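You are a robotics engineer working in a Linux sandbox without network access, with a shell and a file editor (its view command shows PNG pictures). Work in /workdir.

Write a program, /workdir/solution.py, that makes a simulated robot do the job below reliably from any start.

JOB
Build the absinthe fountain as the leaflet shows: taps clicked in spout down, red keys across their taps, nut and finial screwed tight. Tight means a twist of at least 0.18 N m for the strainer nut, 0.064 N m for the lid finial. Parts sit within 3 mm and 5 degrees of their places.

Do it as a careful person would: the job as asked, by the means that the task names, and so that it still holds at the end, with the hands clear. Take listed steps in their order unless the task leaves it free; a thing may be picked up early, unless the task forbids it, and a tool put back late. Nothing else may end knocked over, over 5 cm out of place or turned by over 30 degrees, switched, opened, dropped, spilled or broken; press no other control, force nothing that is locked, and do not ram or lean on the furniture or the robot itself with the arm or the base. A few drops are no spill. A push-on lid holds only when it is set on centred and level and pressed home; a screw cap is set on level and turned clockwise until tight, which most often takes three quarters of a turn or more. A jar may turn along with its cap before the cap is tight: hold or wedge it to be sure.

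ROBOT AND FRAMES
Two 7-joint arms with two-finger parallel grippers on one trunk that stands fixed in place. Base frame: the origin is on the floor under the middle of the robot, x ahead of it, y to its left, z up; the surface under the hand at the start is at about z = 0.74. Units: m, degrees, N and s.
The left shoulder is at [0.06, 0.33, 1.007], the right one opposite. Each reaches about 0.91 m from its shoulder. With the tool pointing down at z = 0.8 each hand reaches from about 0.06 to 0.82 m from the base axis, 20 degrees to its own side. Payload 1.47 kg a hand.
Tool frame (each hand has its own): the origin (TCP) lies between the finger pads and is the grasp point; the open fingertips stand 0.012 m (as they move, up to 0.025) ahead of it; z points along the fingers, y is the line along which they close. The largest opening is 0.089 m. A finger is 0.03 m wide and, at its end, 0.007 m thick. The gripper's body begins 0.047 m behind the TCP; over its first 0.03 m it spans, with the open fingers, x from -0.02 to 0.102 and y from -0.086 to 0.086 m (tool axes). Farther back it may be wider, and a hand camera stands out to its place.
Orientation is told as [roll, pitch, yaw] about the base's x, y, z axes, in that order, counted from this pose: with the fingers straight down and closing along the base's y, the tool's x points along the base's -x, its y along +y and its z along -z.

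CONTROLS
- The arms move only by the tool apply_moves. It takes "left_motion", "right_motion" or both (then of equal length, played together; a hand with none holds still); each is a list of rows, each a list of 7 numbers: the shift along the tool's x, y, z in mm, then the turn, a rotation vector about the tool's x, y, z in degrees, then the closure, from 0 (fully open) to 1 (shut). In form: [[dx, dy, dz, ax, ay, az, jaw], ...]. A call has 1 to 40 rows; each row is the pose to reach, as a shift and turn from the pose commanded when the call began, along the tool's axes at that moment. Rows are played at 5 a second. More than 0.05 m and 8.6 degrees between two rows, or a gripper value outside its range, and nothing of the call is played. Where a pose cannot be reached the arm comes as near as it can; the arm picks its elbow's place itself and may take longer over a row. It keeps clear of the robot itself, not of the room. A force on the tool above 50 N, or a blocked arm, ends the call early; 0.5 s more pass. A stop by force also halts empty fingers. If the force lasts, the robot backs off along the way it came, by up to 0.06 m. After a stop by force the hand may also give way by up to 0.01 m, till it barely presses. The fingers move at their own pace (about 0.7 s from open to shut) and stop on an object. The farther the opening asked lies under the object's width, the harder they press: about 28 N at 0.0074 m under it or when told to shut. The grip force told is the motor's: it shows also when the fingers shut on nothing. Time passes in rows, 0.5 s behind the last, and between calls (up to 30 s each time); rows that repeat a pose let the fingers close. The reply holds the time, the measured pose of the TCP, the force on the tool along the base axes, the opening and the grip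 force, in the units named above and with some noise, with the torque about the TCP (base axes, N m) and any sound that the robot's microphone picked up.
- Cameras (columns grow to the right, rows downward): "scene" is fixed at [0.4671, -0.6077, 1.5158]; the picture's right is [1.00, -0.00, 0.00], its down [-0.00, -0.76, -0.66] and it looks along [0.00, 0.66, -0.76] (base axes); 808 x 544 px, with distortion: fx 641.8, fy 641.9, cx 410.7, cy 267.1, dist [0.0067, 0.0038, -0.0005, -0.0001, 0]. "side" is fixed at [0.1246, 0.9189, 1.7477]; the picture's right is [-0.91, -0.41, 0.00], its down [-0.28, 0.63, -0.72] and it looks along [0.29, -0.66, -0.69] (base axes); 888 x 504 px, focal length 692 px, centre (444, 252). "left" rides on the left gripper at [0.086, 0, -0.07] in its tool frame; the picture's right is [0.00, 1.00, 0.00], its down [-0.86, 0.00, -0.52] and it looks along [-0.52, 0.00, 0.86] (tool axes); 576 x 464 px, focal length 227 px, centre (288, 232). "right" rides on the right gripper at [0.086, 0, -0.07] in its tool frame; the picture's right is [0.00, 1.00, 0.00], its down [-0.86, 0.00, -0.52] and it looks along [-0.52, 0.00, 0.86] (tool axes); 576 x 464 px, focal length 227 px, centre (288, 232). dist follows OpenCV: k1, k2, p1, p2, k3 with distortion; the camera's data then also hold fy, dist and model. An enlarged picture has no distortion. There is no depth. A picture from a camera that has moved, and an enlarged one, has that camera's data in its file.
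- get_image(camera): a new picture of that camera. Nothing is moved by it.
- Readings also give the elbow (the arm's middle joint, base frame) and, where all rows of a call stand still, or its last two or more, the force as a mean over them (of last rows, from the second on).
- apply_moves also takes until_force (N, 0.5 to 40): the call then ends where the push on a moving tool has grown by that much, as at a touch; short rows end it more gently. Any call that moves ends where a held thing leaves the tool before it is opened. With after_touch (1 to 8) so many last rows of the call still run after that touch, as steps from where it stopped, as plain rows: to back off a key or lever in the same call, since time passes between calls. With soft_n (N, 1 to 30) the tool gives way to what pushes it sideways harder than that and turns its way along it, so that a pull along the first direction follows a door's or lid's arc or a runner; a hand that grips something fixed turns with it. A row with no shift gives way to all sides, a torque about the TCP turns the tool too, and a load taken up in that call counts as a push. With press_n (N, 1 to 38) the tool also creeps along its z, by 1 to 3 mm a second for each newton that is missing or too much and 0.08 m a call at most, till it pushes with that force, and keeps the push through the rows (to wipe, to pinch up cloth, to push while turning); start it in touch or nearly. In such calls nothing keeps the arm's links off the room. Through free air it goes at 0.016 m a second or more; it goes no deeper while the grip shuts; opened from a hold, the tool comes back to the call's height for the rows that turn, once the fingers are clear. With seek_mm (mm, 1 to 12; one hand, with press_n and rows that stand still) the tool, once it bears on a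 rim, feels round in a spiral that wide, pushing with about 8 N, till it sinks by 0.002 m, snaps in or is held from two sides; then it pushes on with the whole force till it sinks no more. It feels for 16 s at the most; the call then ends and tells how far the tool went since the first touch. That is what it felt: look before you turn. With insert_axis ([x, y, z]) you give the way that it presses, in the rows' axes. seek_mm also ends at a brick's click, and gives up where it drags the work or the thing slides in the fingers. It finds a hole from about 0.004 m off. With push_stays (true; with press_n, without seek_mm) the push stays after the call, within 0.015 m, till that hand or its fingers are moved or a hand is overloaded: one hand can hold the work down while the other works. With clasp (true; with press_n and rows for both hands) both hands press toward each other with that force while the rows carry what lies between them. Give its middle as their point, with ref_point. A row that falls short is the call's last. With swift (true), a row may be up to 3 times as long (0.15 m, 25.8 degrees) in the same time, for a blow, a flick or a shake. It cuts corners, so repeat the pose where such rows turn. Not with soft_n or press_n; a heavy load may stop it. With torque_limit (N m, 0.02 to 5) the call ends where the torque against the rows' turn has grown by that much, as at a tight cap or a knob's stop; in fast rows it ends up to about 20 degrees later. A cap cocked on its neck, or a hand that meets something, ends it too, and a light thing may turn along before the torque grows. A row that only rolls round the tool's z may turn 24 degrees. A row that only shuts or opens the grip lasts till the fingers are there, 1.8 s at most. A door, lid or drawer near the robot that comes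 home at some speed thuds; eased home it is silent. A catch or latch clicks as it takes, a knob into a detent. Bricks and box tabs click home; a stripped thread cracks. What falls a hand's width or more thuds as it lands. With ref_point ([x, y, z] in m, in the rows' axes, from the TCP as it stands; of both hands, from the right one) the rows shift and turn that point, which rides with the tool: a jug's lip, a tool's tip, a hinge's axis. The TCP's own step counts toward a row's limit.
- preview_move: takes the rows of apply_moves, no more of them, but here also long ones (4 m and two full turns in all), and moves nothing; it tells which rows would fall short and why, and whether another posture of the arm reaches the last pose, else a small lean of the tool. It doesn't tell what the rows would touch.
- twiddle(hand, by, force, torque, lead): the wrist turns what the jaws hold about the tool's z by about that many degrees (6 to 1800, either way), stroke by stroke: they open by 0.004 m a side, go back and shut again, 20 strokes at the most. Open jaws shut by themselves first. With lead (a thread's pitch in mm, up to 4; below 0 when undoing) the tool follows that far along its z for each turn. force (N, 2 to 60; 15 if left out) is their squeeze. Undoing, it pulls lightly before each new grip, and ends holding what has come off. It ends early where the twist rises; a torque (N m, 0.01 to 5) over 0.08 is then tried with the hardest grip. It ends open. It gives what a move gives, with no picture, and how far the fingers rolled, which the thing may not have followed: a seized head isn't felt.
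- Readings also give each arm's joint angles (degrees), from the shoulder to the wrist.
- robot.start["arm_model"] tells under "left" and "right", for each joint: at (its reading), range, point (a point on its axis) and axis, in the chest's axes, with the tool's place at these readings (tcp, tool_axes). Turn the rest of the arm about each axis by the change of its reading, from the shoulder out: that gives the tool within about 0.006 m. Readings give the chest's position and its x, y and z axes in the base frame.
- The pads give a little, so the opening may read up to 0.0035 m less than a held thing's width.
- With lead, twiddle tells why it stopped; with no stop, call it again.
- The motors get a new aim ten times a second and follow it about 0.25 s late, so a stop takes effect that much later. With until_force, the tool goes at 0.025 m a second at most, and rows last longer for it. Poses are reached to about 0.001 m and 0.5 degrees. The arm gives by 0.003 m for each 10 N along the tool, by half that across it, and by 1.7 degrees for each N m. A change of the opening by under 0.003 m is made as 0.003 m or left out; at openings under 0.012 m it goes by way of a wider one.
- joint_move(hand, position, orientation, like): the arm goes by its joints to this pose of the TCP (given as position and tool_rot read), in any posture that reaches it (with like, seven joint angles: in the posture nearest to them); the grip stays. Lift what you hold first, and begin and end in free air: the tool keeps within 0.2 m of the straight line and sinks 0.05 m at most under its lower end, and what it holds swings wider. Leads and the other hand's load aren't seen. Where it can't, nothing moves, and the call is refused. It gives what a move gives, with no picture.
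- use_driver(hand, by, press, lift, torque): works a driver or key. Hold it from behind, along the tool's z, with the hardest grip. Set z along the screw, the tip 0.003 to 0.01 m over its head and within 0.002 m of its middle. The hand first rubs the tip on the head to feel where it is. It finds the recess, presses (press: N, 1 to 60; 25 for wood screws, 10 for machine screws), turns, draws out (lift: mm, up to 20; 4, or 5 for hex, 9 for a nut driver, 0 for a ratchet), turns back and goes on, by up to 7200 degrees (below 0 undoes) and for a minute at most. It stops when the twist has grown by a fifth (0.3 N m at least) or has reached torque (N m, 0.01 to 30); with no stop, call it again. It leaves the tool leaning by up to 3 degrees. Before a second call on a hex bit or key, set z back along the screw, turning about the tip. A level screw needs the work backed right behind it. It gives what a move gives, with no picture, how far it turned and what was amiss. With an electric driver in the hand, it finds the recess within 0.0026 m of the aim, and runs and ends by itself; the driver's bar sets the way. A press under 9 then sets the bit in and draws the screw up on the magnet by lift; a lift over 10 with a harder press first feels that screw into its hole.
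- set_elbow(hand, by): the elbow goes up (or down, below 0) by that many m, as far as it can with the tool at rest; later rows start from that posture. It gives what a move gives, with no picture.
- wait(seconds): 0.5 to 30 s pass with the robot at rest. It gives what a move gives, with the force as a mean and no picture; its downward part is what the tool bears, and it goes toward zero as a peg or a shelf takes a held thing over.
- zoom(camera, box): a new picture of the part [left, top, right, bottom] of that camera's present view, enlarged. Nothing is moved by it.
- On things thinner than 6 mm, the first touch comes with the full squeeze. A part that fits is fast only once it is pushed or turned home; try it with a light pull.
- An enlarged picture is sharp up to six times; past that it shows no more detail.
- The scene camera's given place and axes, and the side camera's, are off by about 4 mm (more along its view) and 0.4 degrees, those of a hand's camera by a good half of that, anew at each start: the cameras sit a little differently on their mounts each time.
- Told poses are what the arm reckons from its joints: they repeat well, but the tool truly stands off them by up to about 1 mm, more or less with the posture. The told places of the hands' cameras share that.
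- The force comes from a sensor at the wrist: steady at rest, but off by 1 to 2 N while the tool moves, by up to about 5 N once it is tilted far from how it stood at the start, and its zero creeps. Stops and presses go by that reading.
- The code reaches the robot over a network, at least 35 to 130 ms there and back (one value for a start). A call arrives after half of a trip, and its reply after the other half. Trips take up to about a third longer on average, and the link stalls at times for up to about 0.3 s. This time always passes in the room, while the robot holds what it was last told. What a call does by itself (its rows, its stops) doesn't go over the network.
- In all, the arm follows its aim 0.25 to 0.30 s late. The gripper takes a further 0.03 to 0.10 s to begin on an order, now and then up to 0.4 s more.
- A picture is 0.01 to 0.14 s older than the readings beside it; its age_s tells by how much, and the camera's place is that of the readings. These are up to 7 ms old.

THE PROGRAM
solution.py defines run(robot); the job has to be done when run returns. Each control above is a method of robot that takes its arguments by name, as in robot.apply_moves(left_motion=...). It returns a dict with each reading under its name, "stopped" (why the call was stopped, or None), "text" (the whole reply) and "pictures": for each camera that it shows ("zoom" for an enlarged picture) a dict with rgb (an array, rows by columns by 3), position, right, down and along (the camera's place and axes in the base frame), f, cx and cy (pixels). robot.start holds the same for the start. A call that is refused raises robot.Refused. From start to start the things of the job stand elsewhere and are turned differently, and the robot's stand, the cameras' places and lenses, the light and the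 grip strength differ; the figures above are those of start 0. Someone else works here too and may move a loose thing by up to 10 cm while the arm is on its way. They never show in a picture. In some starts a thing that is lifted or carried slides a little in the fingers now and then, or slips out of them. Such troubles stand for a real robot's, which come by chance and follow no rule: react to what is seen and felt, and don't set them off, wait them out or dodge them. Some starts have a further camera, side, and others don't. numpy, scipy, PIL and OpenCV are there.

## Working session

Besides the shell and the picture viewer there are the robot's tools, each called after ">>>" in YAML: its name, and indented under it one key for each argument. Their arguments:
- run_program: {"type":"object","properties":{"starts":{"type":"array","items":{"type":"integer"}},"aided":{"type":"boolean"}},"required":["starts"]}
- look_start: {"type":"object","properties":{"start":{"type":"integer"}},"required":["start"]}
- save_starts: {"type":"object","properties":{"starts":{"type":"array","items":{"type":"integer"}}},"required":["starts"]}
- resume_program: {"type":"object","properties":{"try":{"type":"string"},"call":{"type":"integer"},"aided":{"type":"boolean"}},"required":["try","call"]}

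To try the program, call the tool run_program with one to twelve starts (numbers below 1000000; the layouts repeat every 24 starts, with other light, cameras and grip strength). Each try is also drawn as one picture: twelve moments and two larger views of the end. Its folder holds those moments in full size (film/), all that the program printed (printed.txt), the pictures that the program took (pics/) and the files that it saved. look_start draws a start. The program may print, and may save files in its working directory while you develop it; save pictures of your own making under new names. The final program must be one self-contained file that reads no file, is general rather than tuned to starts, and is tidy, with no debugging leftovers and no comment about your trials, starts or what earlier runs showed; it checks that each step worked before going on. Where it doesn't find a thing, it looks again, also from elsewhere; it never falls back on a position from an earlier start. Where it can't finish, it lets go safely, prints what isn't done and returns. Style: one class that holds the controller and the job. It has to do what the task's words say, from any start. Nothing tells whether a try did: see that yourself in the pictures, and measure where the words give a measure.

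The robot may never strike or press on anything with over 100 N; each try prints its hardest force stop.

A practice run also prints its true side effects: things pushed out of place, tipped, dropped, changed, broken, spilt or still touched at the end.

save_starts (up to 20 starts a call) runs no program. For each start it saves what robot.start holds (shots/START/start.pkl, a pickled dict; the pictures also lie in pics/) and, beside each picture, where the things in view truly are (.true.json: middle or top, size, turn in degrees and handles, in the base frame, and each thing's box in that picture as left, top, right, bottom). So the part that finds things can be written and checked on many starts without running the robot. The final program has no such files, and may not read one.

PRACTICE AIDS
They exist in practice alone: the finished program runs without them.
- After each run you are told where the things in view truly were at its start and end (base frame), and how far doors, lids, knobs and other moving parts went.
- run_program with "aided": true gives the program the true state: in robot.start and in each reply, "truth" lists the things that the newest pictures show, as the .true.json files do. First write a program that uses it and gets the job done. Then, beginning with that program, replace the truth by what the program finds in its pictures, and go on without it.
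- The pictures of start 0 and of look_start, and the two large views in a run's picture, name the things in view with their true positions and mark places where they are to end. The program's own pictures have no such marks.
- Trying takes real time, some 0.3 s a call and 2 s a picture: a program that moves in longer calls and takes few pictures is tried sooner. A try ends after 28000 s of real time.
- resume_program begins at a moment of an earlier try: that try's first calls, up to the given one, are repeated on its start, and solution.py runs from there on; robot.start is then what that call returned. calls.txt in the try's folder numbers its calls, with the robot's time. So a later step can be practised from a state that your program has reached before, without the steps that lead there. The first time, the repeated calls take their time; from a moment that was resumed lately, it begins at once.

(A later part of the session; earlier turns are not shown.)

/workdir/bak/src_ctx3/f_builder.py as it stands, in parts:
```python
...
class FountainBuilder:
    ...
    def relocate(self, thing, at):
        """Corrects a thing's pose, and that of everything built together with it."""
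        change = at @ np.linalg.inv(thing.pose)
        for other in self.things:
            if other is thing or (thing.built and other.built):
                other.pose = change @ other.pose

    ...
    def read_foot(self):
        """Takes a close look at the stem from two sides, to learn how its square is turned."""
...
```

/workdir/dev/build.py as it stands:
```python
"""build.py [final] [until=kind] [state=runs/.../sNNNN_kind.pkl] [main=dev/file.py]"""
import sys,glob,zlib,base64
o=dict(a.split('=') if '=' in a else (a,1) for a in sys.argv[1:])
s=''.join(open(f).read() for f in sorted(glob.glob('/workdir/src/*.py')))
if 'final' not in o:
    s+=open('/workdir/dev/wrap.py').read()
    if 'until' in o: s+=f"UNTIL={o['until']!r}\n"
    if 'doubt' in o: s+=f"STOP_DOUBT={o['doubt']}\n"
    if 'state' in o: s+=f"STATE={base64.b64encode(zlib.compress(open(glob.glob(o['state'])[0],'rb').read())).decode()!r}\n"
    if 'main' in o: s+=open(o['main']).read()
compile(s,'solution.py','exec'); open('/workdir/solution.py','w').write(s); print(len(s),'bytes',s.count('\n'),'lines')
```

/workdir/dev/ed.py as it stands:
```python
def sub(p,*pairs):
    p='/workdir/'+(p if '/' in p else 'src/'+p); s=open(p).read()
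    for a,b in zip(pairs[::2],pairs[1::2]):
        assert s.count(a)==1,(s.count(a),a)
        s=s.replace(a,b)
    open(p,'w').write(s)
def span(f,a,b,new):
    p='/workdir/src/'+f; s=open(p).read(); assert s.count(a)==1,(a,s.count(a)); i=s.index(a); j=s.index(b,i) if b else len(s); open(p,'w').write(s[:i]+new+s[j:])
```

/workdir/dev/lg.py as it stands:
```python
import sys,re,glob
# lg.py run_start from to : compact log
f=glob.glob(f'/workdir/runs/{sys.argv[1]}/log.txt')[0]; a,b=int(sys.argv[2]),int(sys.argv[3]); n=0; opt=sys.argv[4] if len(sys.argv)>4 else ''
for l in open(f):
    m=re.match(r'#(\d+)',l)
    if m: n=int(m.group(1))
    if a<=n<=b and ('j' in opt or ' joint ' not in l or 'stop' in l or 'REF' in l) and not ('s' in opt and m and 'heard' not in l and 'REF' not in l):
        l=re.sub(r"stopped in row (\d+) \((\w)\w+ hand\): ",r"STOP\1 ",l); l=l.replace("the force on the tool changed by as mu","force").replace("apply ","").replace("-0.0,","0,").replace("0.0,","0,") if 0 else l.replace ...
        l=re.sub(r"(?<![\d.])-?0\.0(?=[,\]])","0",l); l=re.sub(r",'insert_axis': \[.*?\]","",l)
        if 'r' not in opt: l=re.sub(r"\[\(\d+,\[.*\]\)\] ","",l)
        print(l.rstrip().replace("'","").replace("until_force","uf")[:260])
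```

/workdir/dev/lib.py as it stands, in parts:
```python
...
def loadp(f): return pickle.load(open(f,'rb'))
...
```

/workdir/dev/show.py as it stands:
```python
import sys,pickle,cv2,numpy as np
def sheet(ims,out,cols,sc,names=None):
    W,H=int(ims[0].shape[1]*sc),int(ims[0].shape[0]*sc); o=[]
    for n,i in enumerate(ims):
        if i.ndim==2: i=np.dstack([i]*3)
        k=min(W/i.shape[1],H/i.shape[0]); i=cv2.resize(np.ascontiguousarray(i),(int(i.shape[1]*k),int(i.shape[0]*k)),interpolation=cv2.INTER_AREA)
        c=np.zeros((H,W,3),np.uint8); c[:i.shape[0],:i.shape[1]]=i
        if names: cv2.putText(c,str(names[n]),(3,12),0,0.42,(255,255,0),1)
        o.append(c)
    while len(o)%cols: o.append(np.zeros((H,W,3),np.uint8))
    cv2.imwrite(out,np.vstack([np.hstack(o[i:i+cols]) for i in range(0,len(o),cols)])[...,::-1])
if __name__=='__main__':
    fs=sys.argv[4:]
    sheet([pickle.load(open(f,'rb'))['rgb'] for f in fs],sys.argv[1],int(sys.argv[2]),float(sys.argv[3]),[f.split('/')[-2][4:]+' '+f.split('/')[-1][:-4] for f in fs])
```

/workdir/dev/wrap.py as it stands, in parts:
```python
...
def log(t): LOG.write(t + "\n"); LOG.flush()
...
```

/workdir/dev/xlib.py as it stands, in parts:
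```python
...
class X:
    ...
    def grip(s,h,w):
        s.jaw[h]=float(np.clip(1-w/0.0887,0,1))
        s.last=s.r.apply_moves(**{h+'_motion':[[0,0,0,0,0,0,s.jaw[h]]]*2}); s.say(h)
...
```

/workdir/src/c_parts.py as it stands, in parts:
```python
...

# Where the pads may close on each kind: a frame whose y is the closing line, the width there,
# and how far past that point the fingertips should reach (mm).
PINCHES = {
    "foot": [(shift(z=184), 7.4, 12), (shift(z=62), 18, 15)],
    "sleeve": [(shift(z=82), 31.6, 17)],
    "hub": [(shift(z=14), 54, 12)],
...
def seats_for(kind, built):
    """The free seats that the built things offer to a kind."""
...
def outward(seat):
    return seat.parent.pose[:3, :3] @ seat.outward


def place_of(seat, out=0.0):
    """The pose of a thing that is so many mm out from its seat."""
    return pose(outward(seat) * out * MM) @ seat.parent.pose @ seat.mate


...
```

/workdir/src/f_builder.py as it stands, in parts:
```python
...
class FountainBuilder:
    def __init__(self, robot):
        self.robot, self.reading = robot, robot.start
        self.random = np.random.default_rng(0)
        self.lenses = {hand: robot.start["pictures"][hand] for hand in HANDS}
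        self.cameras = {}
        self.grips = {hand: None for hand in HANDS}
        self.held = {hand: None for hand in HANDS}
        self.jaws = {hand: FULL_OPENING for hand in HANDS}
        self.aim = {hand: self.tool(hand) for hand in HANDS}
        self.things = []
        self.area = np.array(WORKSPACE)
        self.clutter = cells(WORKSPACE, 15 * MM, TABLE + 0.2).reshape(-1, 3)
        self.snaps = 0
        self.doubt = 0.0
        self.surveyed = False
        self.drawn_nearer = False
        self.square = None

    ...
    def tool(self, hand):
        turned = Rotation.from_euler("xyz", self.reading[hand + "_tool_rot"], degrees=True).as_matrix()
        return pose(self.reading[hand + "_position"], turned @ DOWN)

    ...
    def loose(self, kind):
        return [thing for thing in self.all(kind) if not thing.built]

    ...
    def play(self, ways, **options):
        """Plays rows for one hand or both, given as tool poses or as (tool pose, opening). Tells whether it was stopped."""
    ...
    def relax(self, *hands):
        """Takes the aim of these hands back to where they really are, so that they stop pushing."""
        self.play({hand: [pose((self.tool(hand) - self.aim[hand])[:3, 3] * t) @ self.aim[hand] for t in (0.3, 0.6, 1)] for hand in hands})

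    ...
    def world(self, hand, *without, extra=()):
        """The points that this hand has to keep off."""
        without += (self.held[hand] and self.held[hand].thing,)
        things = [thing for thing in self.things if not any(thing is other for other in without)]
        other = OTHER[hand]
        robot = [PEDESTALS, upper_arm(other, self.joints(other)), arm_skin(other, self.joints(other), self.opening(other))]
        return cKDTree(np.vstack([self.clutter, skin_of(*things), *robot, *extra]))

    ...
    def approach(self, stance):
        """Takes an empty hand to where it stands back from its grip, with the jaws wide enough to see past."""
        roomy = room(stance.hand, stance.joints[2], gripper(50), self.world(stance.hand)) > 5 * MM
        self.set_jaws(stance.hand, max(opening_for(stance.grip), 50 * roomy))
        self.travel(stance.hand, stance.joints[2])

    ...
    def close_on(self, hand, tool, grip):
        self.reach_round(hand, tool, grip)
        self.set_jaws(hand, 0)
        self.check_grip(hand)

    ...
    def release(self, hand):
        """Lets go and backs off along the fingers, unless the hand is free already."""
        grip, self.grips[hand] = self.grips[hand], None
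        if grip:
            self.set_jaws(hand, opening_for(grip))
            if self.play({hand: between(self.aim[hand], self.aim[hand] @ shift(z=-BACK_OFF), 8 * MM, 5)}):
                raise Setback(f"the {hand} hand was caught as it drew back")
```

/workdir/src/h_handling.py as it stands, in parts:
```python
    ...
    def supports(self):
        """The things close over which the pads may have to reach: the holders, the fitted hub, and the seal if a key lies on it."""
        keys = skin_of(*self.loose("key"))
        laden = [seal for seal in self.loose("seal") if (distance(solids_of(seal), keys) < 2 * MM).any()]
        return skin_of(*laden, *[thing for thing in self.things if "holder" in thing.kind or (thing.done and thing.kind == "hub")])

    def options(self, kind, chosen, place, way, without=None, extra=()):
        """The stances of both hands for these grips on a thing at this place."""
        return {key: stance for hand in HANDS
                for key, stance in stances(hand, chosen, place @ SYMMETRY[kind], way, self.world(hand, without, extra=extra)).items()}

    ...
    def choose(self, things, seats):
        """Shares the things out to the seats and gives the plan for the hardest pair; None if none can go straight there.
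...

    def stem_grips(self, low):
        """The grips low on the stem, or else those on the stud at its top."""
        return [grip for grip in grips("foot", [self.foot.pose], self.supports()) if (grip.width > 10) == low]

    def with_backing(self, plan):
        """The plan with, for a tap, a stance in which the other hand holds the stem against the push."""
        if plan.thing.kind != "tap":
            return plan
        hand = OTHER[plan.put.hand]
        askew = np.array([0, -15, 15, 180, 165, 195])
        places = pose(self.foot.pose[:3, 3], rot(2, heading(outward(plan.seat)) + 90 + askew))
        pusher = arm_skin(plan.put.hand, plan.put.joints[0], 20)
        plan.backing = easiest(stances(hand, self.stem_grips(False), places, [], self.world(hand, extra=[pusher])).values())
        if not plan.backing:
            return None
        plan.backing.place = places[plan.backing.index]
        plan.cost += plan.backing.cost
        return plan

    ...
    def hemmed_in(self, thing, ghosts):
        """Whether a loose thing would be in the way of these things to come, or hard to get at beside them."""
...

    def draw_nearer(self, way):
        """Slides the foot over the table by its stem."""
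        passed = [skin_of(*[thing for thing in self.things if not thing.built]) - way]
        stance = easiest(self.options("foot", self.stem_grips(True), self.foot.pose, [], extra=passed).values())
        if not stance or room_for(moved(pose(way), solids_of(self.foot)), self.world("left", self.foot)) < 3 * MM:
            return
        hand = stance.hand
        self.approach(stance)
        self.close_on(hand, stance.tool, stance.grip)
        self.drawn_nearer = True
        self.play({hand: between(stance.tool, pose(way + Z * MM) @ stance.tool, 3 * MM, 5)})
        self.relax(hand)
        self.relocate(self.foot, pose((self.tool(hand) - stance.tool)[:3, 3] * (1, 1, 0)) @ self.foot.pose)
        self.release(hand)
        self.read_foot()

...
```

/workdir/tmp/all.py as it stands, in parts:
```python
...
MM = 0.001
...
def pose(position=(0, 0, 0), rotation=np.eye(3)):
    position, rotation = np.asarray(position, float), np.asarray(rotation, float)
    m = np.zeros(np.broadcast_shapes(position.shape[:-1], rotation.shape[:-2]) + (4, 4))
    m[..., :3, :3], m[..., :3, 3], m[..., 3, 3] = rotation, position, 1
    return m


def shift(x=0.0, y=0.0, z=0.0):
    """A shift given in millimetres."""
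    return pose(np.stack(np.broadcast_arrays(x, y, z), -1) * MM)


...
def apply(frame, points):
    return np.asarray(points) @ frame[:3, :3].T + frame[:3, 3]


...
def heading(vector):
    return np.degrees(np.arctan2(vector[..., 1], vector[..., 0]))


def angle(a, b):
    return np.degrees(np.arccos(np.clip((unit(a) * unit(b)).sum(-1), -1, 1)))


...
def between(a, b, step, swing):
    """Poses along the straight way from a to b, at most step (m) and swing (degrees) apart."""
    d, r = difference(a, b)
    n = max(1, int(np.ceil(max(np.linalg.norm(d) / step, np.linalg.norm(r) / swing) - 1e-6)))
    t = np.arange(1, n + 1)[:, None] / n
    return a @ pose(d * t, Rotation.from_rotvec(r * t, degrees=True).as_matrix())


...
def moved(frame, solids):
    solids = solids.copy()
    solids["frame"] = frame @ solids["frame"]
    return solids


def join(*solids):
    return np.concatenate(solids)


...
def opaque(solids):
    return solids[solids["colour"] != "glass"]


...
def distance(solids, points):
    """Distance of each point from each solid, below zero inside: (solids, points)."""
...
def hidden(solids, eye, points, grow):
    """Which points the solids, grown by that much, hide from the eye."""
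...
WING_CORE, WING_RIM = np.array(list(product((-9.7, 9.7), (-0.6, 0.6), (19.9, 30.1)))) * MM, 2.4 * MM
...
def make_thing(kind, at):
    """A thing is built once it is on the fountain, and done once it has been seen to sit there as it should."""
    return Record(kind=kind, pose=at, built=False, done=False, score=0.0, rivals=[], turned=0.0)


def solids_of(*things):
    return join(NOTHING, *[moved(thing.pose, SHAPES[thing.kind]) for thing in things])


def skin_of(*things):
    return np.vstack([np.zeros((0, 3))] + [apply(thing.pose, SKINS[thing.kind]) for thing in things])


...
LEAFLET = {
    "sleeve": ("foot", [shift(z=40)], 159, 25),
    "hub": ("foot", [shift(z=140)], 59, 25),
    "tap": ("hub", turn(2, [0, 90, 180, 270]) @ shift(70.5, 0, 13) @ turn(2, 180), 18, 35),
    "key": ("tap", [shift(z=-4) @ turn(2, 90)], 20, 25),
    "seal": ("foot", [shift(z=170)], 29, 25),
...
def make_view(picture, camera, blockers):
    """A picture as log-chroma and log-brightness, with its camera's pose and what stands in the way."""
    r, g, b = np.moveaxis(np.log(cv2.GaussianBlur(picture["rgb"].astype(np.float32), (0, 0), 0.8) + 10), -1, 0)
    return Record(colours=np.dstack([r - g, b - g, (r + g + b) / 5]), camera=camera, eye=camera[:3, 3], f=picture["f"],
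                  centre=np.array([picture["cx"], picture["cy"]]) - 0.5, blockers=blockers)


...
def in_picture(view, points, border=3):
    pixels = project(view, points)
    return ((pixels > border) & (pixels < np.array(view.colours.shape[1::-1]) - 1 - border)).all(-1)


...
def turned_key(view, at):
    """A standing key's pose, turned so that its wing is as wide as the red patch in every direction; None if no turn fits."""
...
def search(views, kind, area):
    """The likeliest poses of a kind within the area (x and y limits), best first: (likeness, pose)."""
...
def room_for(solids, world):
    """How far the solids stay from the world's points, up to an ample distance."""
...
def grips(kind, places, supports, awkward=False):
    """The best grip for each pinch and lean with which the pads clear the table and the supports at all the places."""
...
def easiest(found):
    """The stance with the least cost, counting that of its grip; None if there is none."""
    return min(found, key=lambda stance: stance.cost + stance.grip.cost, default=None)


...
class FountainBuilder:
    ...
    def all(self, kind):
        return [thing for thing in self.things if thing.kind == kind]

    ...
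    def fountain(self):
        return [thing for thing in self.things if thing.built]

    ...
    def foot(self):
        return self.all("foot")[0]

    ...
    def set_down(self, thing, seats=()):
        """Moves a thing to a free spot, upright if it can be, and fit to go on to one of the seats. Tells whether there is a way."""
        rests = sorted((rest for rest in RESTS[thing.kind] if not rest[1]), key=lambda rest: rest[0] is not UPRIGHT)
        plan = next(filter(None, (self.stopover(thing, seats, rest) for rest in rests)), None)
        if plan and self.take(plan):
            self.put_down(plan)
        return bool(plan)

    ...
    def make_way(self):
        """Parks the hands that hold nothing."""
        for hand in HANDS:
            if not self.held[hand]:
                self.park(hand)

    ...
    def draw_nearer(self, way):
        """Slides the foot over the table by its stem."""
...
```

```bash
cd /workdir; cat > dev/x_drag.py <<'EOF'
def main(b):
    way = -X * 76 * MM
    ghosts = [make_thing(t.kind, pose(way) @ t.pose) for t in b.fountain()]
    for t in b.things:
        if not t.built and t.kind in LEAFLET and distance(solids_of(ghosts[0]), skin_of(t)).min() < 6 * MM:
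            b.make_way(); log(f"moving {t.kind} {b.set_down(t)}")
    b.make_way(); b.draw_nearer(way); b.make_way(); print(b.foot.pose[:3, 3])
EOF
python3 dev/build.py state=runs/069_start23/s0044_sleeve.pkl main=dev/x_drag.py; grep -h -E "^   survey" runs/05[2-8]*/log.txt runs/06[19]*/log.txt -m1 | grep -o -E "foot\([0-9-]+,[0-9-]+" | sort | tr '\n' ' '; for f in runs/05[2-8]*/log.txt runs/06[19]*/log.txt; do echo -n "$(echo $f | cut -d/ -f2 | cut -c10-):$(grep -m1 '^   survey' $f | grep -o -E 'foot\([0-9-]+,[0-9-]+' | cut -c6-) "; done
```

```text
188719 bytes 2443 lines
foot(619,-61 foot(620,40 foot(621,-10 foot(621,-10 foot(621,-11 foot(621,-60 foot(621,-61 foot(621,39 foot(621,40 foot(621,91 foot(621,91 foot(621,92 foot(622,-61 foot(622,-9 foot(622,91 foot(623,89 foot(669,40 foot(670,-10 foot(670,41 foot(671,-10 foot(671,-60 foot(671,40 foot(672,-61 foot(672,39 foot(672,89 foot(672,90 foot(720,38 foot(721,-61 foot(722,-61 foot(722,-62 foot(722,88 foot(722,89 foot(723,-61 foot(723,39 0:621,40 2:671,-60 3:621,-11 5:622,-61 8: 1:621,-60 4:622,91 6:721,-61 7:672,90 1: 10:621,-10 11:722,88 12:670,41 9:621,-10 13:619,-61 28:623,89 30:722,-62 31:672,89 36:671,40 26:672,-61 35:722,89 37:621,-61 54:722,-61 60:669,40 14:671,-10 15:622,-9 16:672,39 17:621,39 18:621,91 19:723,39 20:620,40 21:621,92 22:621,91 23:723,-61 38:670,-10 43:720,38 
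```

>>> resume_program:
  try: "069_start23"
  call: 44

```text
start 23: the program ran to its end; ended at 188 s after 58 calls; force stops 0; side effects: none; picture: runs/070_start23/film.png
truly, at the start (base frame, m): stem sleeve middle [0.577, -0.378, 0.79], turned 22.0 degrees; tap hub middle [0.688, -0.341, 0.755], turned 46.0 degrees; tap key middle [0.577, -0.149, 0.756], turned 3.0 degrees; tap key middle [0.837, -0.126, 0.756], turned -73.0 degrees; tap key middle [0.585, -0.099, 0.756], turned 131.0 degrees; tap key middle [0.498, -0.034, 0.756], turned -150.0 degrees; bowl seal middle [0.583, -0.252, 0.744], turned 76.0 degrees; fountain bowl middle [0.725, -0.222, 0.782], turned -165.0 degrees; fountain lid middle [0.724, 0.14, 0.765], turned -55.0 degrees; drip tap middle [0.544, 0.232, 0.761], turned -79.0 degrees; drip tap middle [0.554, 0.181, 0.761], turned -79.0 degrees; drip tap middle [0.564, 0.13, 0.761], turned -79.0 degrees; drip tap middle [0.575, 0.079, 0.761], turned -79.0 degrees; strainer nut middle [0.841, 0.032, 0.752], turned -178.0 degrees; lid finial middle [0.781, -0.347, 0.751], turned -161.0 degrees; key holder middle [0.52, -0.195, 0.748], turned -90.0 degrees
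truly, at the end (base frame, m): stem sleeve middle [0.577, -0.378, 0.79], turned 22.0 degrees; tap hub middle [0.688, -0.341, 0.755], turned 46.0 degrees; tap key middle [0.577, -0.149, 0.756], turned 3.0 degrees; tap key middle [0.837, -0.126, 0.756], turned -73.0 degrees; tap key middle [0.504, 0.03, 0.756], turned 150.0 degrees; tap key middle [0.498, -0.034, 0.756], turned -150.0 degrees; bowl seal middle [0.583, -0.252, 0.744], turned 76.0 degrees; fountain bowl middle [0.725, -0.222, 0.782], turned -165.0 degrees; fountain lid middle [0.724, 0.14, 0.765], turned -55.0 degrees; drip tap middle [0.544, 0.232, 0.761], turned -79.0 degrees; drip tap middle [0.554, 0.181, 0.761], turned -79.0 degrees; drip tap middle [0.564, 0.13, 0.761], turned -79.0 degrees; drip tap middle [0.575, 0.079, 0.761], turned -79.0 degrees; strainer nut middle [0.841, 0.032, 0.752], turned -178.0 degrees; lid finial middle [0.781, -0.347, 0.751], turned -161.0 degrees; carrying post middle [0.52, 0.385, 0.825], turned 90.0 degrees
[ 0.65397294 -0.05657011  0.74      ]
calls 102 real 116 cpu 11
```

```bash
cd /workdir/dev; cat > e_tmp.py <<'EOF'
from ed import *
sub('c_parts.py','''    "foot": [(shift(z=184), 7.4, 12), (shift(z=62), 18, 15)],
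''','''    "foot": [(shift(z=184), STUD, 12), (shift(z=62), STEM, 15), (shift(z=62), SLEEVE, 15)],
''','''    "sleeve": [(shift(z=82), 31.6, 17)],''','''    "sleeve": [(shift(z=82), SLEEVE, 17)],''',
'''# Where the pads may close on each kind''','''# The widths (mm) of the stud at the foot's top, of its bare stem, and of the sleeve round that.
STUD, STEM, SLEEVE = 7.4, 18, 31.6
# Where the pads may close on each kind''')
sub('f_builder.py','''        self.drawn_nearer = False
''','')
sub('h_handling.py','''    def stem_grips(self, low):
        """The grips low on the stem, or else those on the stud at its top."""
        return [grip for grip in grips("foot", [self.foot.pose], self.supports()) if (grip.width > 10) == low]
''','''    def stem_grips(self, width):
        return [grip for grip in grips("foot", [self.foot.pose], self.supports()) if grip.width == width]
''','self.stem_grips(False)','self.stem_grips(STUD)')
span('h_handling.py','    def draw_nearer(self, way):',None,'''    def too_far(self):
        """Whether the bare foot stands beyond easy reach or, once the hub is on, no tap can get to the far socket."""
        x, seats, taps = self.foot.pose[0, 3], seats_for("tap", self.fountain()), self.loose("tap")
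        if seats and taps:
            return x > 0.635 and not self.choose(taps, [max(seats, key=lambda seat: outward(seat)[0])])
        return x > 0.7 and len(self.fountain()) == 1

    def draw_nearer(self, way):
        """Slides the foot over the table by its stem. Tells whether it came."""
        self.make_way()
        start, passed = self.foot.pose[:3, 3], [skin_of(*[thing for thing in self.things if not thing.built]) - way]
        chosen = self.stem_grips(STEM if self.loose("sleeve") else SLEEVE)
        stance = easiest(self.options("foot", chosen, self.foot.pose, [], extra=passed).values())
        if not stance or room_for(moved(pose(way), solids_of(self.foot)), self.world("left", *self.fountain())) < 3 * MM:
            return False
        hand = stance.hand
        self.approach(stance)
        self.close_on(hand, stance.tool, stance.grip)
        self.play({hand: between(stance.tool, pose(way + Z * MM) @ stance.tool, 3 * MM, 5)})
        self.relax(hand)
        self.relocate(self.foot, pose((self.tool(hand) - stance.tool)[:3, 3] * (1, 1, 0)) @ self.foot.pose)
        self.release(hand)
        self.read_foot()
        return (self.foot.pose[:3, 3] - start) @ way > way @ way / 2

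    def make_room(self):
        """Moves aside the parts that the fountain would hem in, and draws the foot nearer while its far side is out of reach."""
        self.make_way()
        way = -X * 38 * MM * self.too_far()
        ghosts = [make_thing(thing.kind, pose(way) @ thing.pose) for thing in self.fountain()]
        for kind in LEAFLET:
            ghosts += [make_thing(kind, place_of(seat)) for seat in seats_for(kind, ghosts)]
            for thing in self.loose(kind):
                self.make_way()
                if self.hemmed_in(thing, ghosts):
                    self.set_down(thing)
        if way.any() and self.draw_nearer(way):
            self.make_room()
''')
sub('h_handling.py','STEM if self.loose("sleeve") else SLEEVE','SLEEVE if len(self.fountain()) > 1 else STEM')
EOF
python3 e_tmp.py; cd ..; cat > tmp/jolt.py <<'EOF'
import re,sys,numpy as np
for r in sys.argv[1:]:
    L=open(f'/workdir/runs/{r}/log.txt').read().split('\n'); i0=[i for i,l in enumerate(L) if l.startswith('== step seal')][0]; print(r)
    kind=''; last={}
    for l in L[i0:]:
        m=re.match(r'== step (\w+)',l)
        if m: kind=m[1]
        if kind=='key': break
        if 'SETBACK' in l or 'STOPOVER' in l or 'RELAY' in l or 'turning' in l: print('  ',l[:100])
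        if l.startswith('#'):
            for h,F in re.findall(r' ([lr]) p=.*?F=(\[.*?\])',l):
                F=np.array(eval(F)); d=F-last.get(h,F); last[h]=F
                if ' apply ' in l and (np.hypot(*d[:2])>3.5 or 'heard' in l): print('    ',kind,l.split()[0],h,'dF',d.round(1),'w'+l.split(' w=')[-1][:60])
EOF
python3 tmp/jolt.py 069_start21 069_start38 069_start22 | cut -c1-150 | head -90
```

```text
069_start21
   == #925 1650s SETBACK no bowl was found
   == take nut at [ 0.677 -0.018  0.749] w=25.6 right lean 38 cost 2.4 -> right lean 50 cost 1.5 STOPOV
   == #1039 1914s SETBACK the nut isn't where it was
   == take nut at [ 0.709 -0.147  0.75 ] w=22 right lean 42 cost 2.3 -> left lean 20 cost 1.0 RELAY
   == turning left lean 0 arc 60..-60 cost 4.5
     nut #1247 l dF [-3.3  1.8  1.1] w25.9  
   == turning left lean 10 arc 60..-60 cost 4.5
     finial #1477 l dF [ 1.2 -6.1 -5.4] w88.9  
069_start38
   == take nut at [ 0.581 -0.126  0.75 ] w=25.6 right lean 38 cost 2.0 -> right lean 50 cost 1.4 STOPOV
   == turning right lean 20 arc 70..-50 cost 5.1
     nut #959 r dF [ 3.7  0.8 -0.1] w26.0  
     nut #975 r dF [3.7 0.8 0.1] w25.7  
   == turning right lean 20 arc 50..-60 cost 5.3
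069_start22
   == take nut at [ 0.627 -0.135  0.749] w=22 right lean 12 cost 1.7 -> left lean 20 cost 1.0 RELAY
   == turning left lean 0 arc 50..-70 cost 4.2
   == take finial at [ 0.649 -0.051  0.752] w=33.5 right lean 10 cost 1.6 -> right lean 5 cost 1.0 STOP
   == turning left lean 10 arc 70..-50 cost 4.5
     finial #1208 l dF [-0.3 -5.8 -3.5] w88.4  
```

```bash
cd /workdir; cat > tmp/ph.py <<'EOF'
import re,sys
r=sys.argv[1]; L=open(f'/workdir/runs/{r}/log.txt').read().split('\n')
for l in L:
    if l.startswith('==') and ('step' in l or 'tight' in l):
        m=re.search(r'(?:call |#)(\d+)',l)
        if int(m[1])>int(sys.argv[2]): print(l[:60])
    if 'inspect key' in l: print(l)
EOF
python3 tmp/ph.py 069_start38 750; python3 tmp/ph.py 069_start21 850; python3 dev/lg.py 069_start38 930 962 | cut -c1-190
```

```text
   inspect key [-1.   0.  -0.5] [ 0.2 -0.   0.9]
   inspect key [0.3 0.2 0.3] [ 0.2  0.1 -1. ]
   inspect key [0.1 0.7 0.3] [ 0.2 -0.1 -0.7]
   inspect key [0.1 0.8 0.3] [0.3 0.1 0.9]
== step seal at call 767 clock 1331.6 real 1664 cpu 302
== step bowl at call 810 clock 1401.7 real 1736 cpu 311
== step nut at call 853 clock 1474.0 real 1818 cpu 328
== step nut at call 926 clock 1616.5 real 1983 cpu 353
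== #1024 1811s the nut is tight at 0.33 N m
== step lid at call 1043 clock 1844.2 real 2496 cpu 432
== step finial at call 1085 clock 1940.8 real 2583 cpu 446
== step finial at call 1124 clock 2013.1 real 2675 cpu 453
== #1235 2189s the finial is tight at 0.16 N m
== step key at call 1254 clock 2218.1 real 3222 cpu 542
   inspect key [ 2.7  0.3 -0.6] [-0.1 -0.1 -2.9]
== step key at call 1270 clock 2274.0 real 3256 cpu 545
   inspect key [-0.9  0.2 -0. ] [-0.  -0.1  0.1]
== step key at call 1286 clock 2301.2 real 3278 cpu 549
   inspect key [ 0.4  0.3 -0.4] [-0.1  0.1 -0. ]
== step key at call 1298 clock 2321.0 real 3293 cpu 552
   inspect key [ 0.5  0.5 -0.1] [-0.1  0.   8. ]
   inspect key [-0.1 -0.4  0. ] [ 0.  -0.  -1.3]
   inspect key [ 0.8  0.2 -0.5] [0.3 0.1 3.5]
   inspect key [0.3 0.2 0.4] [ 0.1 -0.1  3.5]
   inspect key [0.6 0.4 0.4] [ 0.3 -0.   1.9]
   inspect key [-1.1  3.4 -1.1] [-0.2 -0.   0.6]
   inspect key [-0.5  1.   0.1] [-0.1  0.1  0.6]
   inspect key [ 0.  -0.2  0.2] [ 0.1 -0.   0.1]
   inspect key [-0.1  0.   0. ] [ 0.1 -0.   1.2]
== step seal at call 876 clock 1565.9 real 2008 cpu 464
== step bowl at call 920 clock 1638.2 real 2083 cpu 473
== step bowl at call 925 clock 1650.2 real 2091 cpu 474
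== step bowl at call 960 clock 1719.5 real 2220 cpu 538
== step nut at call 1027 clock 1877.0 real 2398 cpu 583
== step nut at call 1039 clock 1914.5 real 2440 cpu 594
== step nut at call 1084 clock 1999.9 real 2566 cpu 655
== step nut at call 1161 clock 2174.2 real 2764 cpu 685
== #1267 2386s the nut is tight at 0.26 N m
== step lid at call 1289 clock 2428.3 real 3261 cpu 771
== step finial at call 1330 clock 2522.6 real 3354 cpu 789
== step finial at call 1370 clock 2598.6 real 3441 cpu 795
== #1464 2753s the finial is tight at 0.14 N m
== step key at call 1484 clock 2787.8 real 3839 cpu 841
   inspect key [ 0.3 -0.3  0.3] [0.2 0.  4.6]
   inspect key [ 0.7 -0.2  0.3] [-0.   0.   0.5]
== step key at call 1525 clock 2887.1 real 3916 cpu 848
   inspect key [-0.3  0.3 -0.5] [-0.  -0.   3.1]
   inspect key [ 0.4 -0.1 -0. ] [-0.1  0.  -1.2]
== step key at call 1567 clock 2960.7 real 3975 cpu 857
   inspect key [-0.1  0.3  0.2] [-0.1 -0.   2.1]
== step key at call 1581 clock 2983.8 real 3992 cpu 860
   inspect key [ 0.2 -0.3 -0. ] [-0.2  0.1  4.1]
   inspect key [ 0.2 -0.2 -0.1] [-0.3  0.1  0.7]
#930 1625.2  r p=[360.1,-479.9,1120.1] r=[-0.2,10.0,160.2] F=[-0.6,0.3,-1.0] M=[-0.02,-0.13,0.01] w=50.5
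   m0939_71_foot q=0.47/1959 d=[0,-0.2,-1.4] r=[0,0,-0.1] q=0.68/228 d=[0.6,-0.3,-2.4] r=[0.4,0.3,-0.5]
   inspect nut [0.3 0.4 7. ] [ 0.4  0.7 -0.3]
#943 1651.5  r p=[648.5,-15.7,1053.8] r=[0,19.9,-163.4] F=[-0.7,0.1,-1.0] M=[0.03,-0.16,0] w=50.5
#944 1652.6  r p=[648.6,-15.6,1053.9] r=[0,19.9,-163.4] F=[-0.6,0,-1.1] M=[0.04,-0.15,0] w=39.7
#945 1655.2 {uf: 6} r p=[663.8,-11.3,1009.0] r=[0,19.9,-163.4] F=[-0.4,0,-0.9] M=[0.04,-0.11,0.01] w=39.7
#946 1656.6 {uf: 6} r p=[666.8,-11.2,1002.3] r=[0,19.9,-163.4] F=[-0.6,0.1,-0.9] M=[0.02,-0.15,-0.01] w=39.7
#947 1657.8  r p=[666.5,-10.7,1002.7] r=[0,19.9,-163.4] F=[-0.8,0.3,-0.6] M=[0.01,-0.18,-0.01] w=25.7
#948 1659.0  r p=[666.4,-10.5,1001.6] r=[0,19.9,-163.4] F=[-0.6,0.3,-1.0] M=[0.01,-0.15,-0.01] w=40.3
#949 1660.4 {swift: True} r p=[669.9,-13.8,1002.5] r=[0,20.3,-93.0] F=[-0.5,0.2,-0.9] M=[0.05,-0.08,-0.01] w=40.3
#950 1661.6  r p=[670.6,-13.8,1002.1] r=[0,20.3,-93.1] F=[1.4,0.5,-1.0] M=[0.04,-0.12,-0.02] w=25.1
#951 1665.2 {torque_limit: 0.22} r p=[667.2,-6.8,1001.9] r=[-0.1,20.2,146.8] F=[-0.4,0.6,-1.1] M=[0,-0.12,0] w=25.1
   twist -0.001 from 30
#952 1666.4  r p=[666.2,-6.2,1001.9] r=[-0.1,20.2,146.8] F=[-0.5,0.1,-1.0] M=[-0.02,-0.12,0.01] w=40.3
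#953 1668.4 {swift: True} r p=[670.8,-13.8,1001.1] r=[0,19.8,-93.1] F=[-0.6,0.3,-1.3] M=[0.04,-0.1,-0.02] w=40.3
#954 1669.8  r p=[670.9,-13.9,1001.6] r=[0.1,19.8,-93.1] F=[-0.8,-0.1,-0.7] M=[0.05,-0.11,-0.01] w=26.0
#955 1673.5 {torque_limit: 0.22} r p=[666.9,-6.9,1001.2] r=[0.1,19.9,146.9] F=[-1.0,0.4,-1.0] M=[-0.01,-0.12,0.01] w=26.0
   twist 0.011 from 150
#956 1674.7  r p=[666.9,-6.9,1001.2] r=[0.1,19.9,146.9] F=[-0.5,0.2,-0.9] M=[-0.03,-0.12,0.02] w=40.3
#957 1676.6 {swift: True} r p=[671.0,-13.5,1001.8] r=[0,19.9,-93.2] F=[-0.4,-0.2,-1.0] M=[0.1,-0.07,-0.01] w=40.3
#958 1677.8  r p=[670.8,-13.5,1001.7] r=[0,19.9,-93.2] F=[-1.4,-0.3,-0.7] M=[0.08,-0.1,-0.02] w=26.0
#959 1681.4 {torque_limit: 0.22} r p=[667.3,-7.0,1001.2] r=[0,20.2,146.6] F=[2.3,0.5,-0.8] M=[0.04,-0.1,0.06] w=26.0
   twist 0.054 from 270
#960 1682.6  r p=[666.4,-6.6,1001.4] r=[0,20.2,147.1] F=[-0.7,0.1,-1.0] M=[-0.02,-0.16,0.02] w=40.3
#961 1684.4 {swift: True} r p=[670.1,-13.3,1002.0] r=[0.3,20.2,-92.7] F=[-0.9,0.1,-0.8] M=[0.05,-0.14,-0.03] w=40.3
#962 1685.8  r p=[670.6,-14.2,1000.5] r=[0.2,20.2,-92.8] F=[-0.6,-0.4,-0.7] M=[0.05,-0.13,0] w=25.7
```

```bash
cd /workdir/dev; ls ../runs/069_start38 | grep -v -E "^[ms][0-9]" | tr '\n' ' '; cat lib.py | head -30; cat > t18.py <<'EOF'
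from lib import *
import pickle
run=sys.argv[1]; first=int(sys.argv[2])
S=sorted(glob.glob(f'/workdir/runs/{run}/s[0-9]*.pkl'))
seen=set()
for f in sorted(glob.glob(f'/workdir/runs/{run}/m[0-9]*.pkl')):
    n=int(f.split('/')[-1][1:5])
    if n<first or n in seen: continue
    seen.add(n)
    st=loadp([s for s in S if int(s.split('/')[-1][1:5])<=n][-1])[1]
    keys=[t for t in st['things'] if t.kind=='key' and t.built]; foot=[t for t in st['things'] if t.kind=='foot'][0]
    V,_=loadp(f); o={}
    for v in V:
        view=make_view(dict(rgb=cv2.imdecode(v['rgb'],1),**v['lens']),v['camera'],v['blockers'])
        for k in keys:
            at=place_of(k.seat); pts=apply(at,WING_CORE)
            others=join(v['hands'],opaque(solids_of(*[t for t in st['things'] if t is not k])))
            if in_picture(view,pts,12).all() and not hidden(others,view.eye,pts,MM).any():
                t=turned_key(view,at); el=90-angle(view.eye-at[:3,3],Z)
                if t is not None: o.setdefault(int(round(heading((at-foot.pose)[:3,3])/90))%4,[]).append(f"{(heading((np.linalg.inv(at)@t)[:3,0])+90)%180-90:.1f}@{el:.0f}")
    if o: print(f.split('/')[-1],dict(sorted(o.items())))
EOF
timeout 280 python3 t18.py 069_start38 767; timeout 280 python3 t18.py 069_start21 876
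```

```text
calls.txt film film.png log.txt pics printed.txt solution.py import glob,pickle,json,sys
sys.path.insert(0,'/workdir/dev')
from show import sheet
open('/workdir/tmp/all.py','w').write(''.join(open(f).read() for f in sorted(glob.glob('/workdir/src/*.py')))); exec(compile(open('/workdir/tmp/all.py').read(),'/workdir/tmp/all.py','exec'))
def loadp(f): return pickle.load(open(f,'rb'))
def toolof(P,h):
    L=P['read']; return pose(L[h+'_position'],Rotation.from_euler('xyz',L[h+'_tool_rot'],degrees=True).as_matrix()@DOWN)
def camof(P): return pose(P['position'],np.stack([P['right'],P['down'],P['along']],1))
def proj(P,pts,C=None):
    C=camof(P) if C is None else C
    p=(pts-C[:3,3])@C[:3,:3]; return p[...,:2]/p[...,2:]*P['f']+[P['cx'],P['cy']]
def draw(P,solids,C=None,sc=1,gain=1,col=(0,255,0),im=None,sp=1*MM):
    C=camof(P) if C is None else C
    if im is None: im=cv2.resize((255*(P['rgb']/255.)**(1/gain)).astype(np.uint8),None,fx=sc,fy=sc,interpolation=cv2.INTER_CUBIC)
    p,t=edges(solids,C[:3,3],sp); p=p[(p-C[:3,3])@C[:3,2]>0.01]
    for u,v in proj(P,p,C)*sc:
        if 0<=u<im.shape[1] and 0<=v<im.shape[0]: im[int(v),int(u)]=col
    return im
NONE=np.zeros(0,SOLID)
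def drawv(v,P,solids,sc=1,gain=1.3,col=(0,255,0),im=None,sp=1*MM,block=None):
    if im is None: im=cv2.resize((255*(P['rgb']/255.)**(1/gain)).astype(np.uint8),None,fx=sc,fy=sc,interpolation=cv2.INTER_CUBIC)
    p,t=edges(solids,v.eye,sp); p=p[(p-v.eye)@v.camera[:3,2]>0.01]
    p=p[~hidden(v.blockers if block is None else block,v.eye,p,0.3*MM)]
    for u,w in (project(v,p)+0.5)*sc:
        if 0<=u<im.shape[1] and 0<=w<im.shape[0]: im[int(w),int(u)]=col
    return im
CAL0={'left':np.array([-0.61,-1.97,-2.69]),'right':np.array([3.69,-0.21,-4.07])}
def oldview(P,h,w=None,cal=CAL0):
    C=camof(P); T=C@np.linalg.inv(CAMERA); C=T@shift(*-cal[h])@CAMERA
    return make_view(P,C,NONE if w is None else moved(T,gripper(w)[:12]))
m0767_59_sleeve.pkl {2: ['0.5@77', '0.2@21']}
m0799_61_seal.pkl {3: ['-0.8@21']}
m0810_62_foot.pkl {0: ['2.8@28'], 2: ['-0.2@50']}
m0842_64_bowl.pkl {2: ['2.2@33'], 3: ['-0.2@83', '-1.8@23']}
m0853_65_foot.pkl {0: ['0.5@80'], 1: ['0.8@78', '-1.2@32'], 2: ['1.2@48'], 3: ['-0.5@32']}
m0914_70_nut.pkl {1: ['-0.5@42'], 2: ['1.2@45']}
m1043_73_foot.pkl {1: ['-3.5@40'], 2: ['0.5@35', '-0.5@43']}
m1075_80_lid.pkl {3: ['9.2@76']}
m1254_87_foot.pkl {2: ['1.8@39', '0.5@36'], 3: ['7.0@41']}
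m1270_93_sleeve.pkl {1: ['-3.0@77', '-2.0@24']}
m1286_94_sleeve.pkl {0: ['0.5@76', '2.5@23']}
m1298_95_sleeve.pkl {2: ['0.0@76']}
m1313_96_sleeve.pkl {3: ['7.2@76', '6.2@22']}
m1342_97_sleeve.pkl {3: ['-1.0@76', '0.0@35']}
m0876_63_sleeve.pkl {2: ['1.5@62', '1.5@33']}
m0920_66_foot.pkl {0: ['-0.8@27'], 2: ['2.0@46']}
m0960_67_foot.pkl {0: ['2.0@23', '0.2@35'], 1: ['3.2@29'], 2: ['2.5@47'], 3: ['-1.2@29', '0.2@42']}
m0993_74_bowl.pkl {0: ['1.2@32'], 1: ['2.2@33'], 3: ['0.0@39']}
m1009_75_bowl.pkl {0: ['-1.5@31'], 2: ['0.8@41'], 3: ['-0.2@49', '-0.5@41']}
m1027_76_foot.pkl {1: ['2.0@46'], 2: ['3.5@69', '1.0@54', '1.8@38'], 3: ['-0.8@88', '-1.0@51']}
m1084_79_foot.pkl {0: ['7.8@19'], 2: ['1.0@62', '-1.5@18'], 3: ['-4.0@30']}
m1138_88_nut.pkl {2: ['0.5@36'], 3: ['2.0@73', '-0.8@41']}
m1148_89_nut.pkl {2: ['0.5@35']}
m1180_90_foot.pkl {0: ['0.8@72']}
m1289_92_foot.pkl {2: ['5.2@54'], 3: ['3.2@53']}
m1321_99_lid.pkl {1: ['4.5@40'], 3: ['6.2@71']}
m1330_00_foot.pkl {1: ['4.0@40']}
m1484_07_foot.pkl {0: ['4.0@20'], 1: ['7.5@30'], 2: ['0.8@18', '5.0@71'], 3: ['2.0@69']}
m1498_13_sleeve.pkl {2: ['4.8@76', '3.5@21']}
m1525_14_sleeve.pkl {1: ['6.2@15'], 2: ['0.8@77', '1.2@23']}
m1540_15_sleeve.pkl {3: ['3.0@76', '2.0@23']}
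m1567_16_sleeve.pkl {3: ['-1.2@77', '-2.8@22']}
m1581_17_sleeve.pkl {0: ['1.8@76', '4.5@22']}
m1595_18_sleeve.pkl {1: ['4.5@76', '7.0@23']}
m1621_19_sleeve.pkl {1: ['1.0@76', '3.5@23']}
```

```bash
cd /workdir; python3 dev/lg.py 069_start38 1008 1026 | cut -c1-170; python3 dev/lg.py 069_start21 1252 1269 | cut -c1-170; for r in runs/05[6-8]*/ runs/06[189]*/; do grep -q "nut is tight" $r/log.txt && echo $r $(grep -B12 -m1 "nut is tight" $r/log.txt | grep twist | tr -d '\n' | sed 's/twist//g; s/from/@/g'); done
```

```text
#1008 1782.1  r p=[667.0,-6.8,997.6] r=[0.1,20.1,146.8] F=[-0.7,-0.2,-0.7] M=[0.03,-0.15,0.04] w=39.7
#1009 1783.9 {swift: True} r p=[670.5,-14.3,998.4] r=[0.3,20.3,-93.0] F=[-1.4,0.2,-0.2] M=[0.03,-0.21,-0.06] w=39.7
#1010 1785.3  r p=[670.6,-14.4,997.3] r=[0.1,20.3,-93.2] F=[-0.7,0.2,-0.5] M=[0.06,-0.16,-0.01] w=25.7
#1011 1788.9 {torque_limit: 0.22} r p=[666.8,-6.4,996.9] r=[0.1,20.0,146.6] F=[-0.1,0.8,-0.5] M=[0.05,-0.14,0.03] w=25.7
   twist 0.028 from 1830
#1012 1790.1  r p=[666.8,-6.4,997.0] r=[0.1,20.0,147.1] F=[-0.9,0,-0.5] M=[0.01,-0.15,0.04] w=40.3
#1013 1792.7 {swift: True} r p=[671.1,-13.1,998.1] r=[0,20.1,-93.1] F=[-0.9,-0.1,-0.5] M=[0.07,-0.17,-0.04] w=40.3
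#1014 1794.7  r p=[670.6,-13.1,997.8] r=[-0.1,20.0,-93.1] F=[-0.4,0.1,1.1] M=[0.04,-0.08,-0.01] w=26.0
#1015 1798.2 {torque_limit: 0.22} r p=[667.6,-7.3,997.3] r=[-0.1,20.3,146.7] F=[1.6,1.0,2.2] M=[0.01,-0.05,0.08] w=26.0
   twist 0.074 from 1950
#1016 1799.6  r p=[667.2,-6.6,996.8] r=[-0.1,19.8,146.7] F=[-0.8,0.2,-0.6] M=[-0.01,-0.15,0.03] w=39.7
#1017 1801.4 {swift: True} r p=[671.7,-13.8,997.8] r=[0.4,20.0,-93.0] F=[-0.4,0,-0.1] M=[0.02,-0.08,0] w=39.7
#1018 1802.6  r p=[670.8,-13.8,998.0] r=[-0.2,20.2,-93.1] F=[-1.5,-0.5,0.9] M=[0.1,-0.01,-0.01] w=25.7
#1019 1804.0 {torque_limit: 0.22} r p=[668.6,-13.2,997.6] r=[-0.2,20.2,-123.2] F=[-3.3,-1.8,0.5] M=[0.07,-0.12,0.01] w=25.7
   twist 0.000 from 2070
#1020 1805.2  r p=[669.2,-12.4,997.5] r=[-0.2,20.2,-123.2] F=[-0.7,0,-0.3] M=[0.04,-0.13,-0.02] w=39.7
#1021 1806.4 {swift: True} r p=[671.1,-13.8,997.1] r=[0.1,20.0,-93.3] F=[-0.7,0,-0.5] M=[0.04,-0.13,-0.03] w=39.7
#1022 1807.6  r p=[670.8,-13.6,997.1] r=[0.1,20.0,-93.3] F=[-1.7,-0.1,-0.3] M=[0.03,-0.11,0] w=25.7
#1023 1810.0 {swift: True} r p=[666.6,-8.2,996.9] r=[-0.1,19.9,165.1] F=[-2.4,-0.2,-0.5] M=[-0.05,-0.15,0.22] w=26.0
   twist 0.224 from 2100
#1024 1811.0 {swift: True} r p=[668.1,-7.6,997.0] r=[-0.1,20.3,150.4] F=[0,-1.2,-0.5] M=[-0.01,-0.18,0.36] w=25.7
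   twist 0.362 from 2202
== #1024 1811s the nut is tight at 0.33 N m
#1025 1813.0  r p=[667.4,-7.1,996.9] r=[-0.1,20.3,149.9] F=[-0.7,0.1,-0.5] M=[0,-0.12,0.03] w=39.7
#1026 1815.4  r p=[649.7,3.6,1053.7] r=[-0.1,20.3,149.9] F=[-0.7,0.2,-0.3] M=[-0.01,-0.14,0.02] w=39.7
#1252 2360.6  l p=[619.9,92.7,998.0] r=[0.2,0.2,60.2] F=[-1.3,0.5,0.6] M=[-0.09,-0.22,0.03] w=39.5
#1253 2362.4 {swift: True} l p=[620.1,92.5,998.1] r=[0.2,-0.1,-179.6] F=[-1.1,0.6,0.4] M=[-0.09,-0.19,0.03] w=39.5
#1254 2363.6  l p=[620.0,92.5,998.1] r=[0.2,-0.1,-179.7] F=[-1.2,0.6,0.4] M=[-0.07,-0.18,0.06] w=25.5
#1255 2367.2 {torque_limit: 0.22} l p=[620.0,92.5,997.6] r=[0.2,0.1,60.2] F=[0.4,0.3,0.1] M=[0,0.02,0.02] w=25.5
   twist 0.020 from 1830
#1256 2368.4  l p=[620.0,92.4,997.6] r=[0.2,0.1,60.2] F=[-1.4,0.9,-0.1] M=[-0.13,-0.23,0.04] w=39.5
#1257 2370.2 {swift: True} l p=[620.0,92.3,998.0] r=[-0.1,-0.1,-179.4] F=[-1.0,0.7,0.2] M=[-0.12,-0.17,0.03] w=39.5
#1258 2371.4  l p=[620.1,92.4,998.0] r=[-0.1,-0.1,-179.6] F=[-1.4,1.9,0.3] M=[-0.05,-0.18,0.06] w=25.9
#1259 2375.0 {torque_limit: 0.22} l p=[620.0,92.5,997.5] r=[0.1,0.2,60.1] F=[-1.1,1.3,0.4] M=[-0.13,-0.19,0.03] w=25.9
   twist 0.030 from 1950
#1260 2376.2  l p=[620.0,92.5,997.5] r=[0.1,0.2,60.1] F=[-1.3,0.7,0.3] M=[-0.11,-0.21,0.03] w=39.5
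#1261 2378.1 {swift: True} l p=[619.9,92.3,997.5] r=[0.2,-0.1,-179.5] F=[-1.0,0.7,0.4] M=[-0.11,-0.17,0.03] w=39.5
#1262 2379.3  l p=[619.9,92.5,997.5] r=[0.1,-0.1,-180.0] F=[-1.0,1.4,0.5] M=[-0.15,-0.14,0.05] w=25.5
#1263 2380.7 {torque_limit: 0.22} l p=[620.0,92.4,997.2] r=[0.2,-0.1,150.3] F=[-0.7,1.4,0.2] M=[-0.15,-0.16,0.02] w=25.5
   twist 0.020 from 2070
#1264 2381.9  l p=[620.0,92.4,997.2] r=[0.2,-0.1,150.4] F=[-1.0,1.0,0.4] M=[-0.16,-0.17,0.03] w=39.5
#1265 2382.9 {swift: True} l p=[620.3,93.4,997.7] r=[0.1,-0.1,-179.5] F=[-0.8,0.7,0.3] M=[-0.11,-0.14,0.04] w=39.5
#1266 2384.1  l p=[620.1,92.4,997.8] r=[0.1,-0.1,-179.5] F=[-1.0,1.8,0.2] M=[-0.13,-0.18,0.05] w=25.5
#1267 2385.7 {swift: True} l p=[620.5,92.0,997.3] r=[-0.1,0.1,78.7] F=[-0.2,0.4,0.5] M=[-0.15,-0.19,0.29] w=25.5
   twist 0.290 from 2100
== #1267 2386s the nut is tight at 0.26 N m
#1268 2386.9  l p=[620.5,92.0,997.3] r=[-0.1,0,78.1] F=[-1.0,0.9,0] M=[-0.14,-0.17,0.03] w=39.5
#1269 2389.1  l p=[620.5,92.5,1056.5] r=[0,0.1,78.1] F=[-1.0,1.0,0.2] M=[-0.16,-0.18,0.03] w=39.5
runs/056_start10/ 0.011 @ 2070 0.144 @ 2100 0.296 @ 2202
runs/056_start11/ 0.015 @ 1965 -0.087 @ 2085 0.293 @ 2100
runs/056_start12/ 0.020 @ 1950 0.058 @ 2070 0.307 @ 2100
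runs/056_start9/ -0.025 @ 1950 -0.040 @ 2070 0.289 @ 2100
runs/057_start13/ -0.009 @ 1950 0.063 @ 2070 0.283 @ 2100
runs/057_start28/ -0.011 @ 1950 -0.002 @ 2070 0.352 @ 2100
runs/057_start30/ -0.032 @ 1950 -0.061 @ 2070 0.217 @ 2100
runs/057_start31/ 0.067 @ 1950 0.034 @ 2070 0.436 @ 2100
runs/057_start36/ 0.020 @ 1965 -0.045 @ 2085 0.303 @ 2100
runs/058_start26/ -0.068 @ 1950 0.000 @ 2070 0.296 @ 2100
runs/058_start35/ 0.005 @ 1950 -0.026 @ 2070 0.278 @ 2100
runs/058_start37/ 0.019 @ 1950 0.020 @ 2070 0.260 @ 2100
runs/058_start54/ -0.013 @ 1950 -0.021 @ 2070 0.349 @ 2100
runs/058_start60/ -0.044 @ 1950 -0.031 @ 2070 0.229 @ 2100
runs/061_start15/ -0.033 @ 1950 0.033 @ 2070 0.263 @ 2100
runs/061_start16/ -0.039 @ 1950 0.029 @ 2070 0.289 @ 2100
runs/061_start17/ 0.000 @ 1950 0.050 @ 2070 0.390 @ 2100
runs/061_start18/ -0.050 @ 1950 -0.040 @ 2070 0.380 @ 2100
runs/068_start18/ 0.010 @ 1950 -0.010 @ 2070 0.290 @ 2100
runs/069_start20/ -0.011 @ 1950 -0.010 @ 2070 0.350 @ 2100
runs/069_start21/ 0.030 @ 1950 0.020 @ 2070 0.290 @ 2100
runs/069_start22/ -0.070 @ 1950 -0.050 @ 2070 0.190 @ 2100
runs/069_start38/ 0.000 @ 2070 0.224 @ 2100 0.362 @ 2202
runs/069_start43/ 0.023 @ 1900 -0.009 @ 2010 0.346 @ 2110
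```

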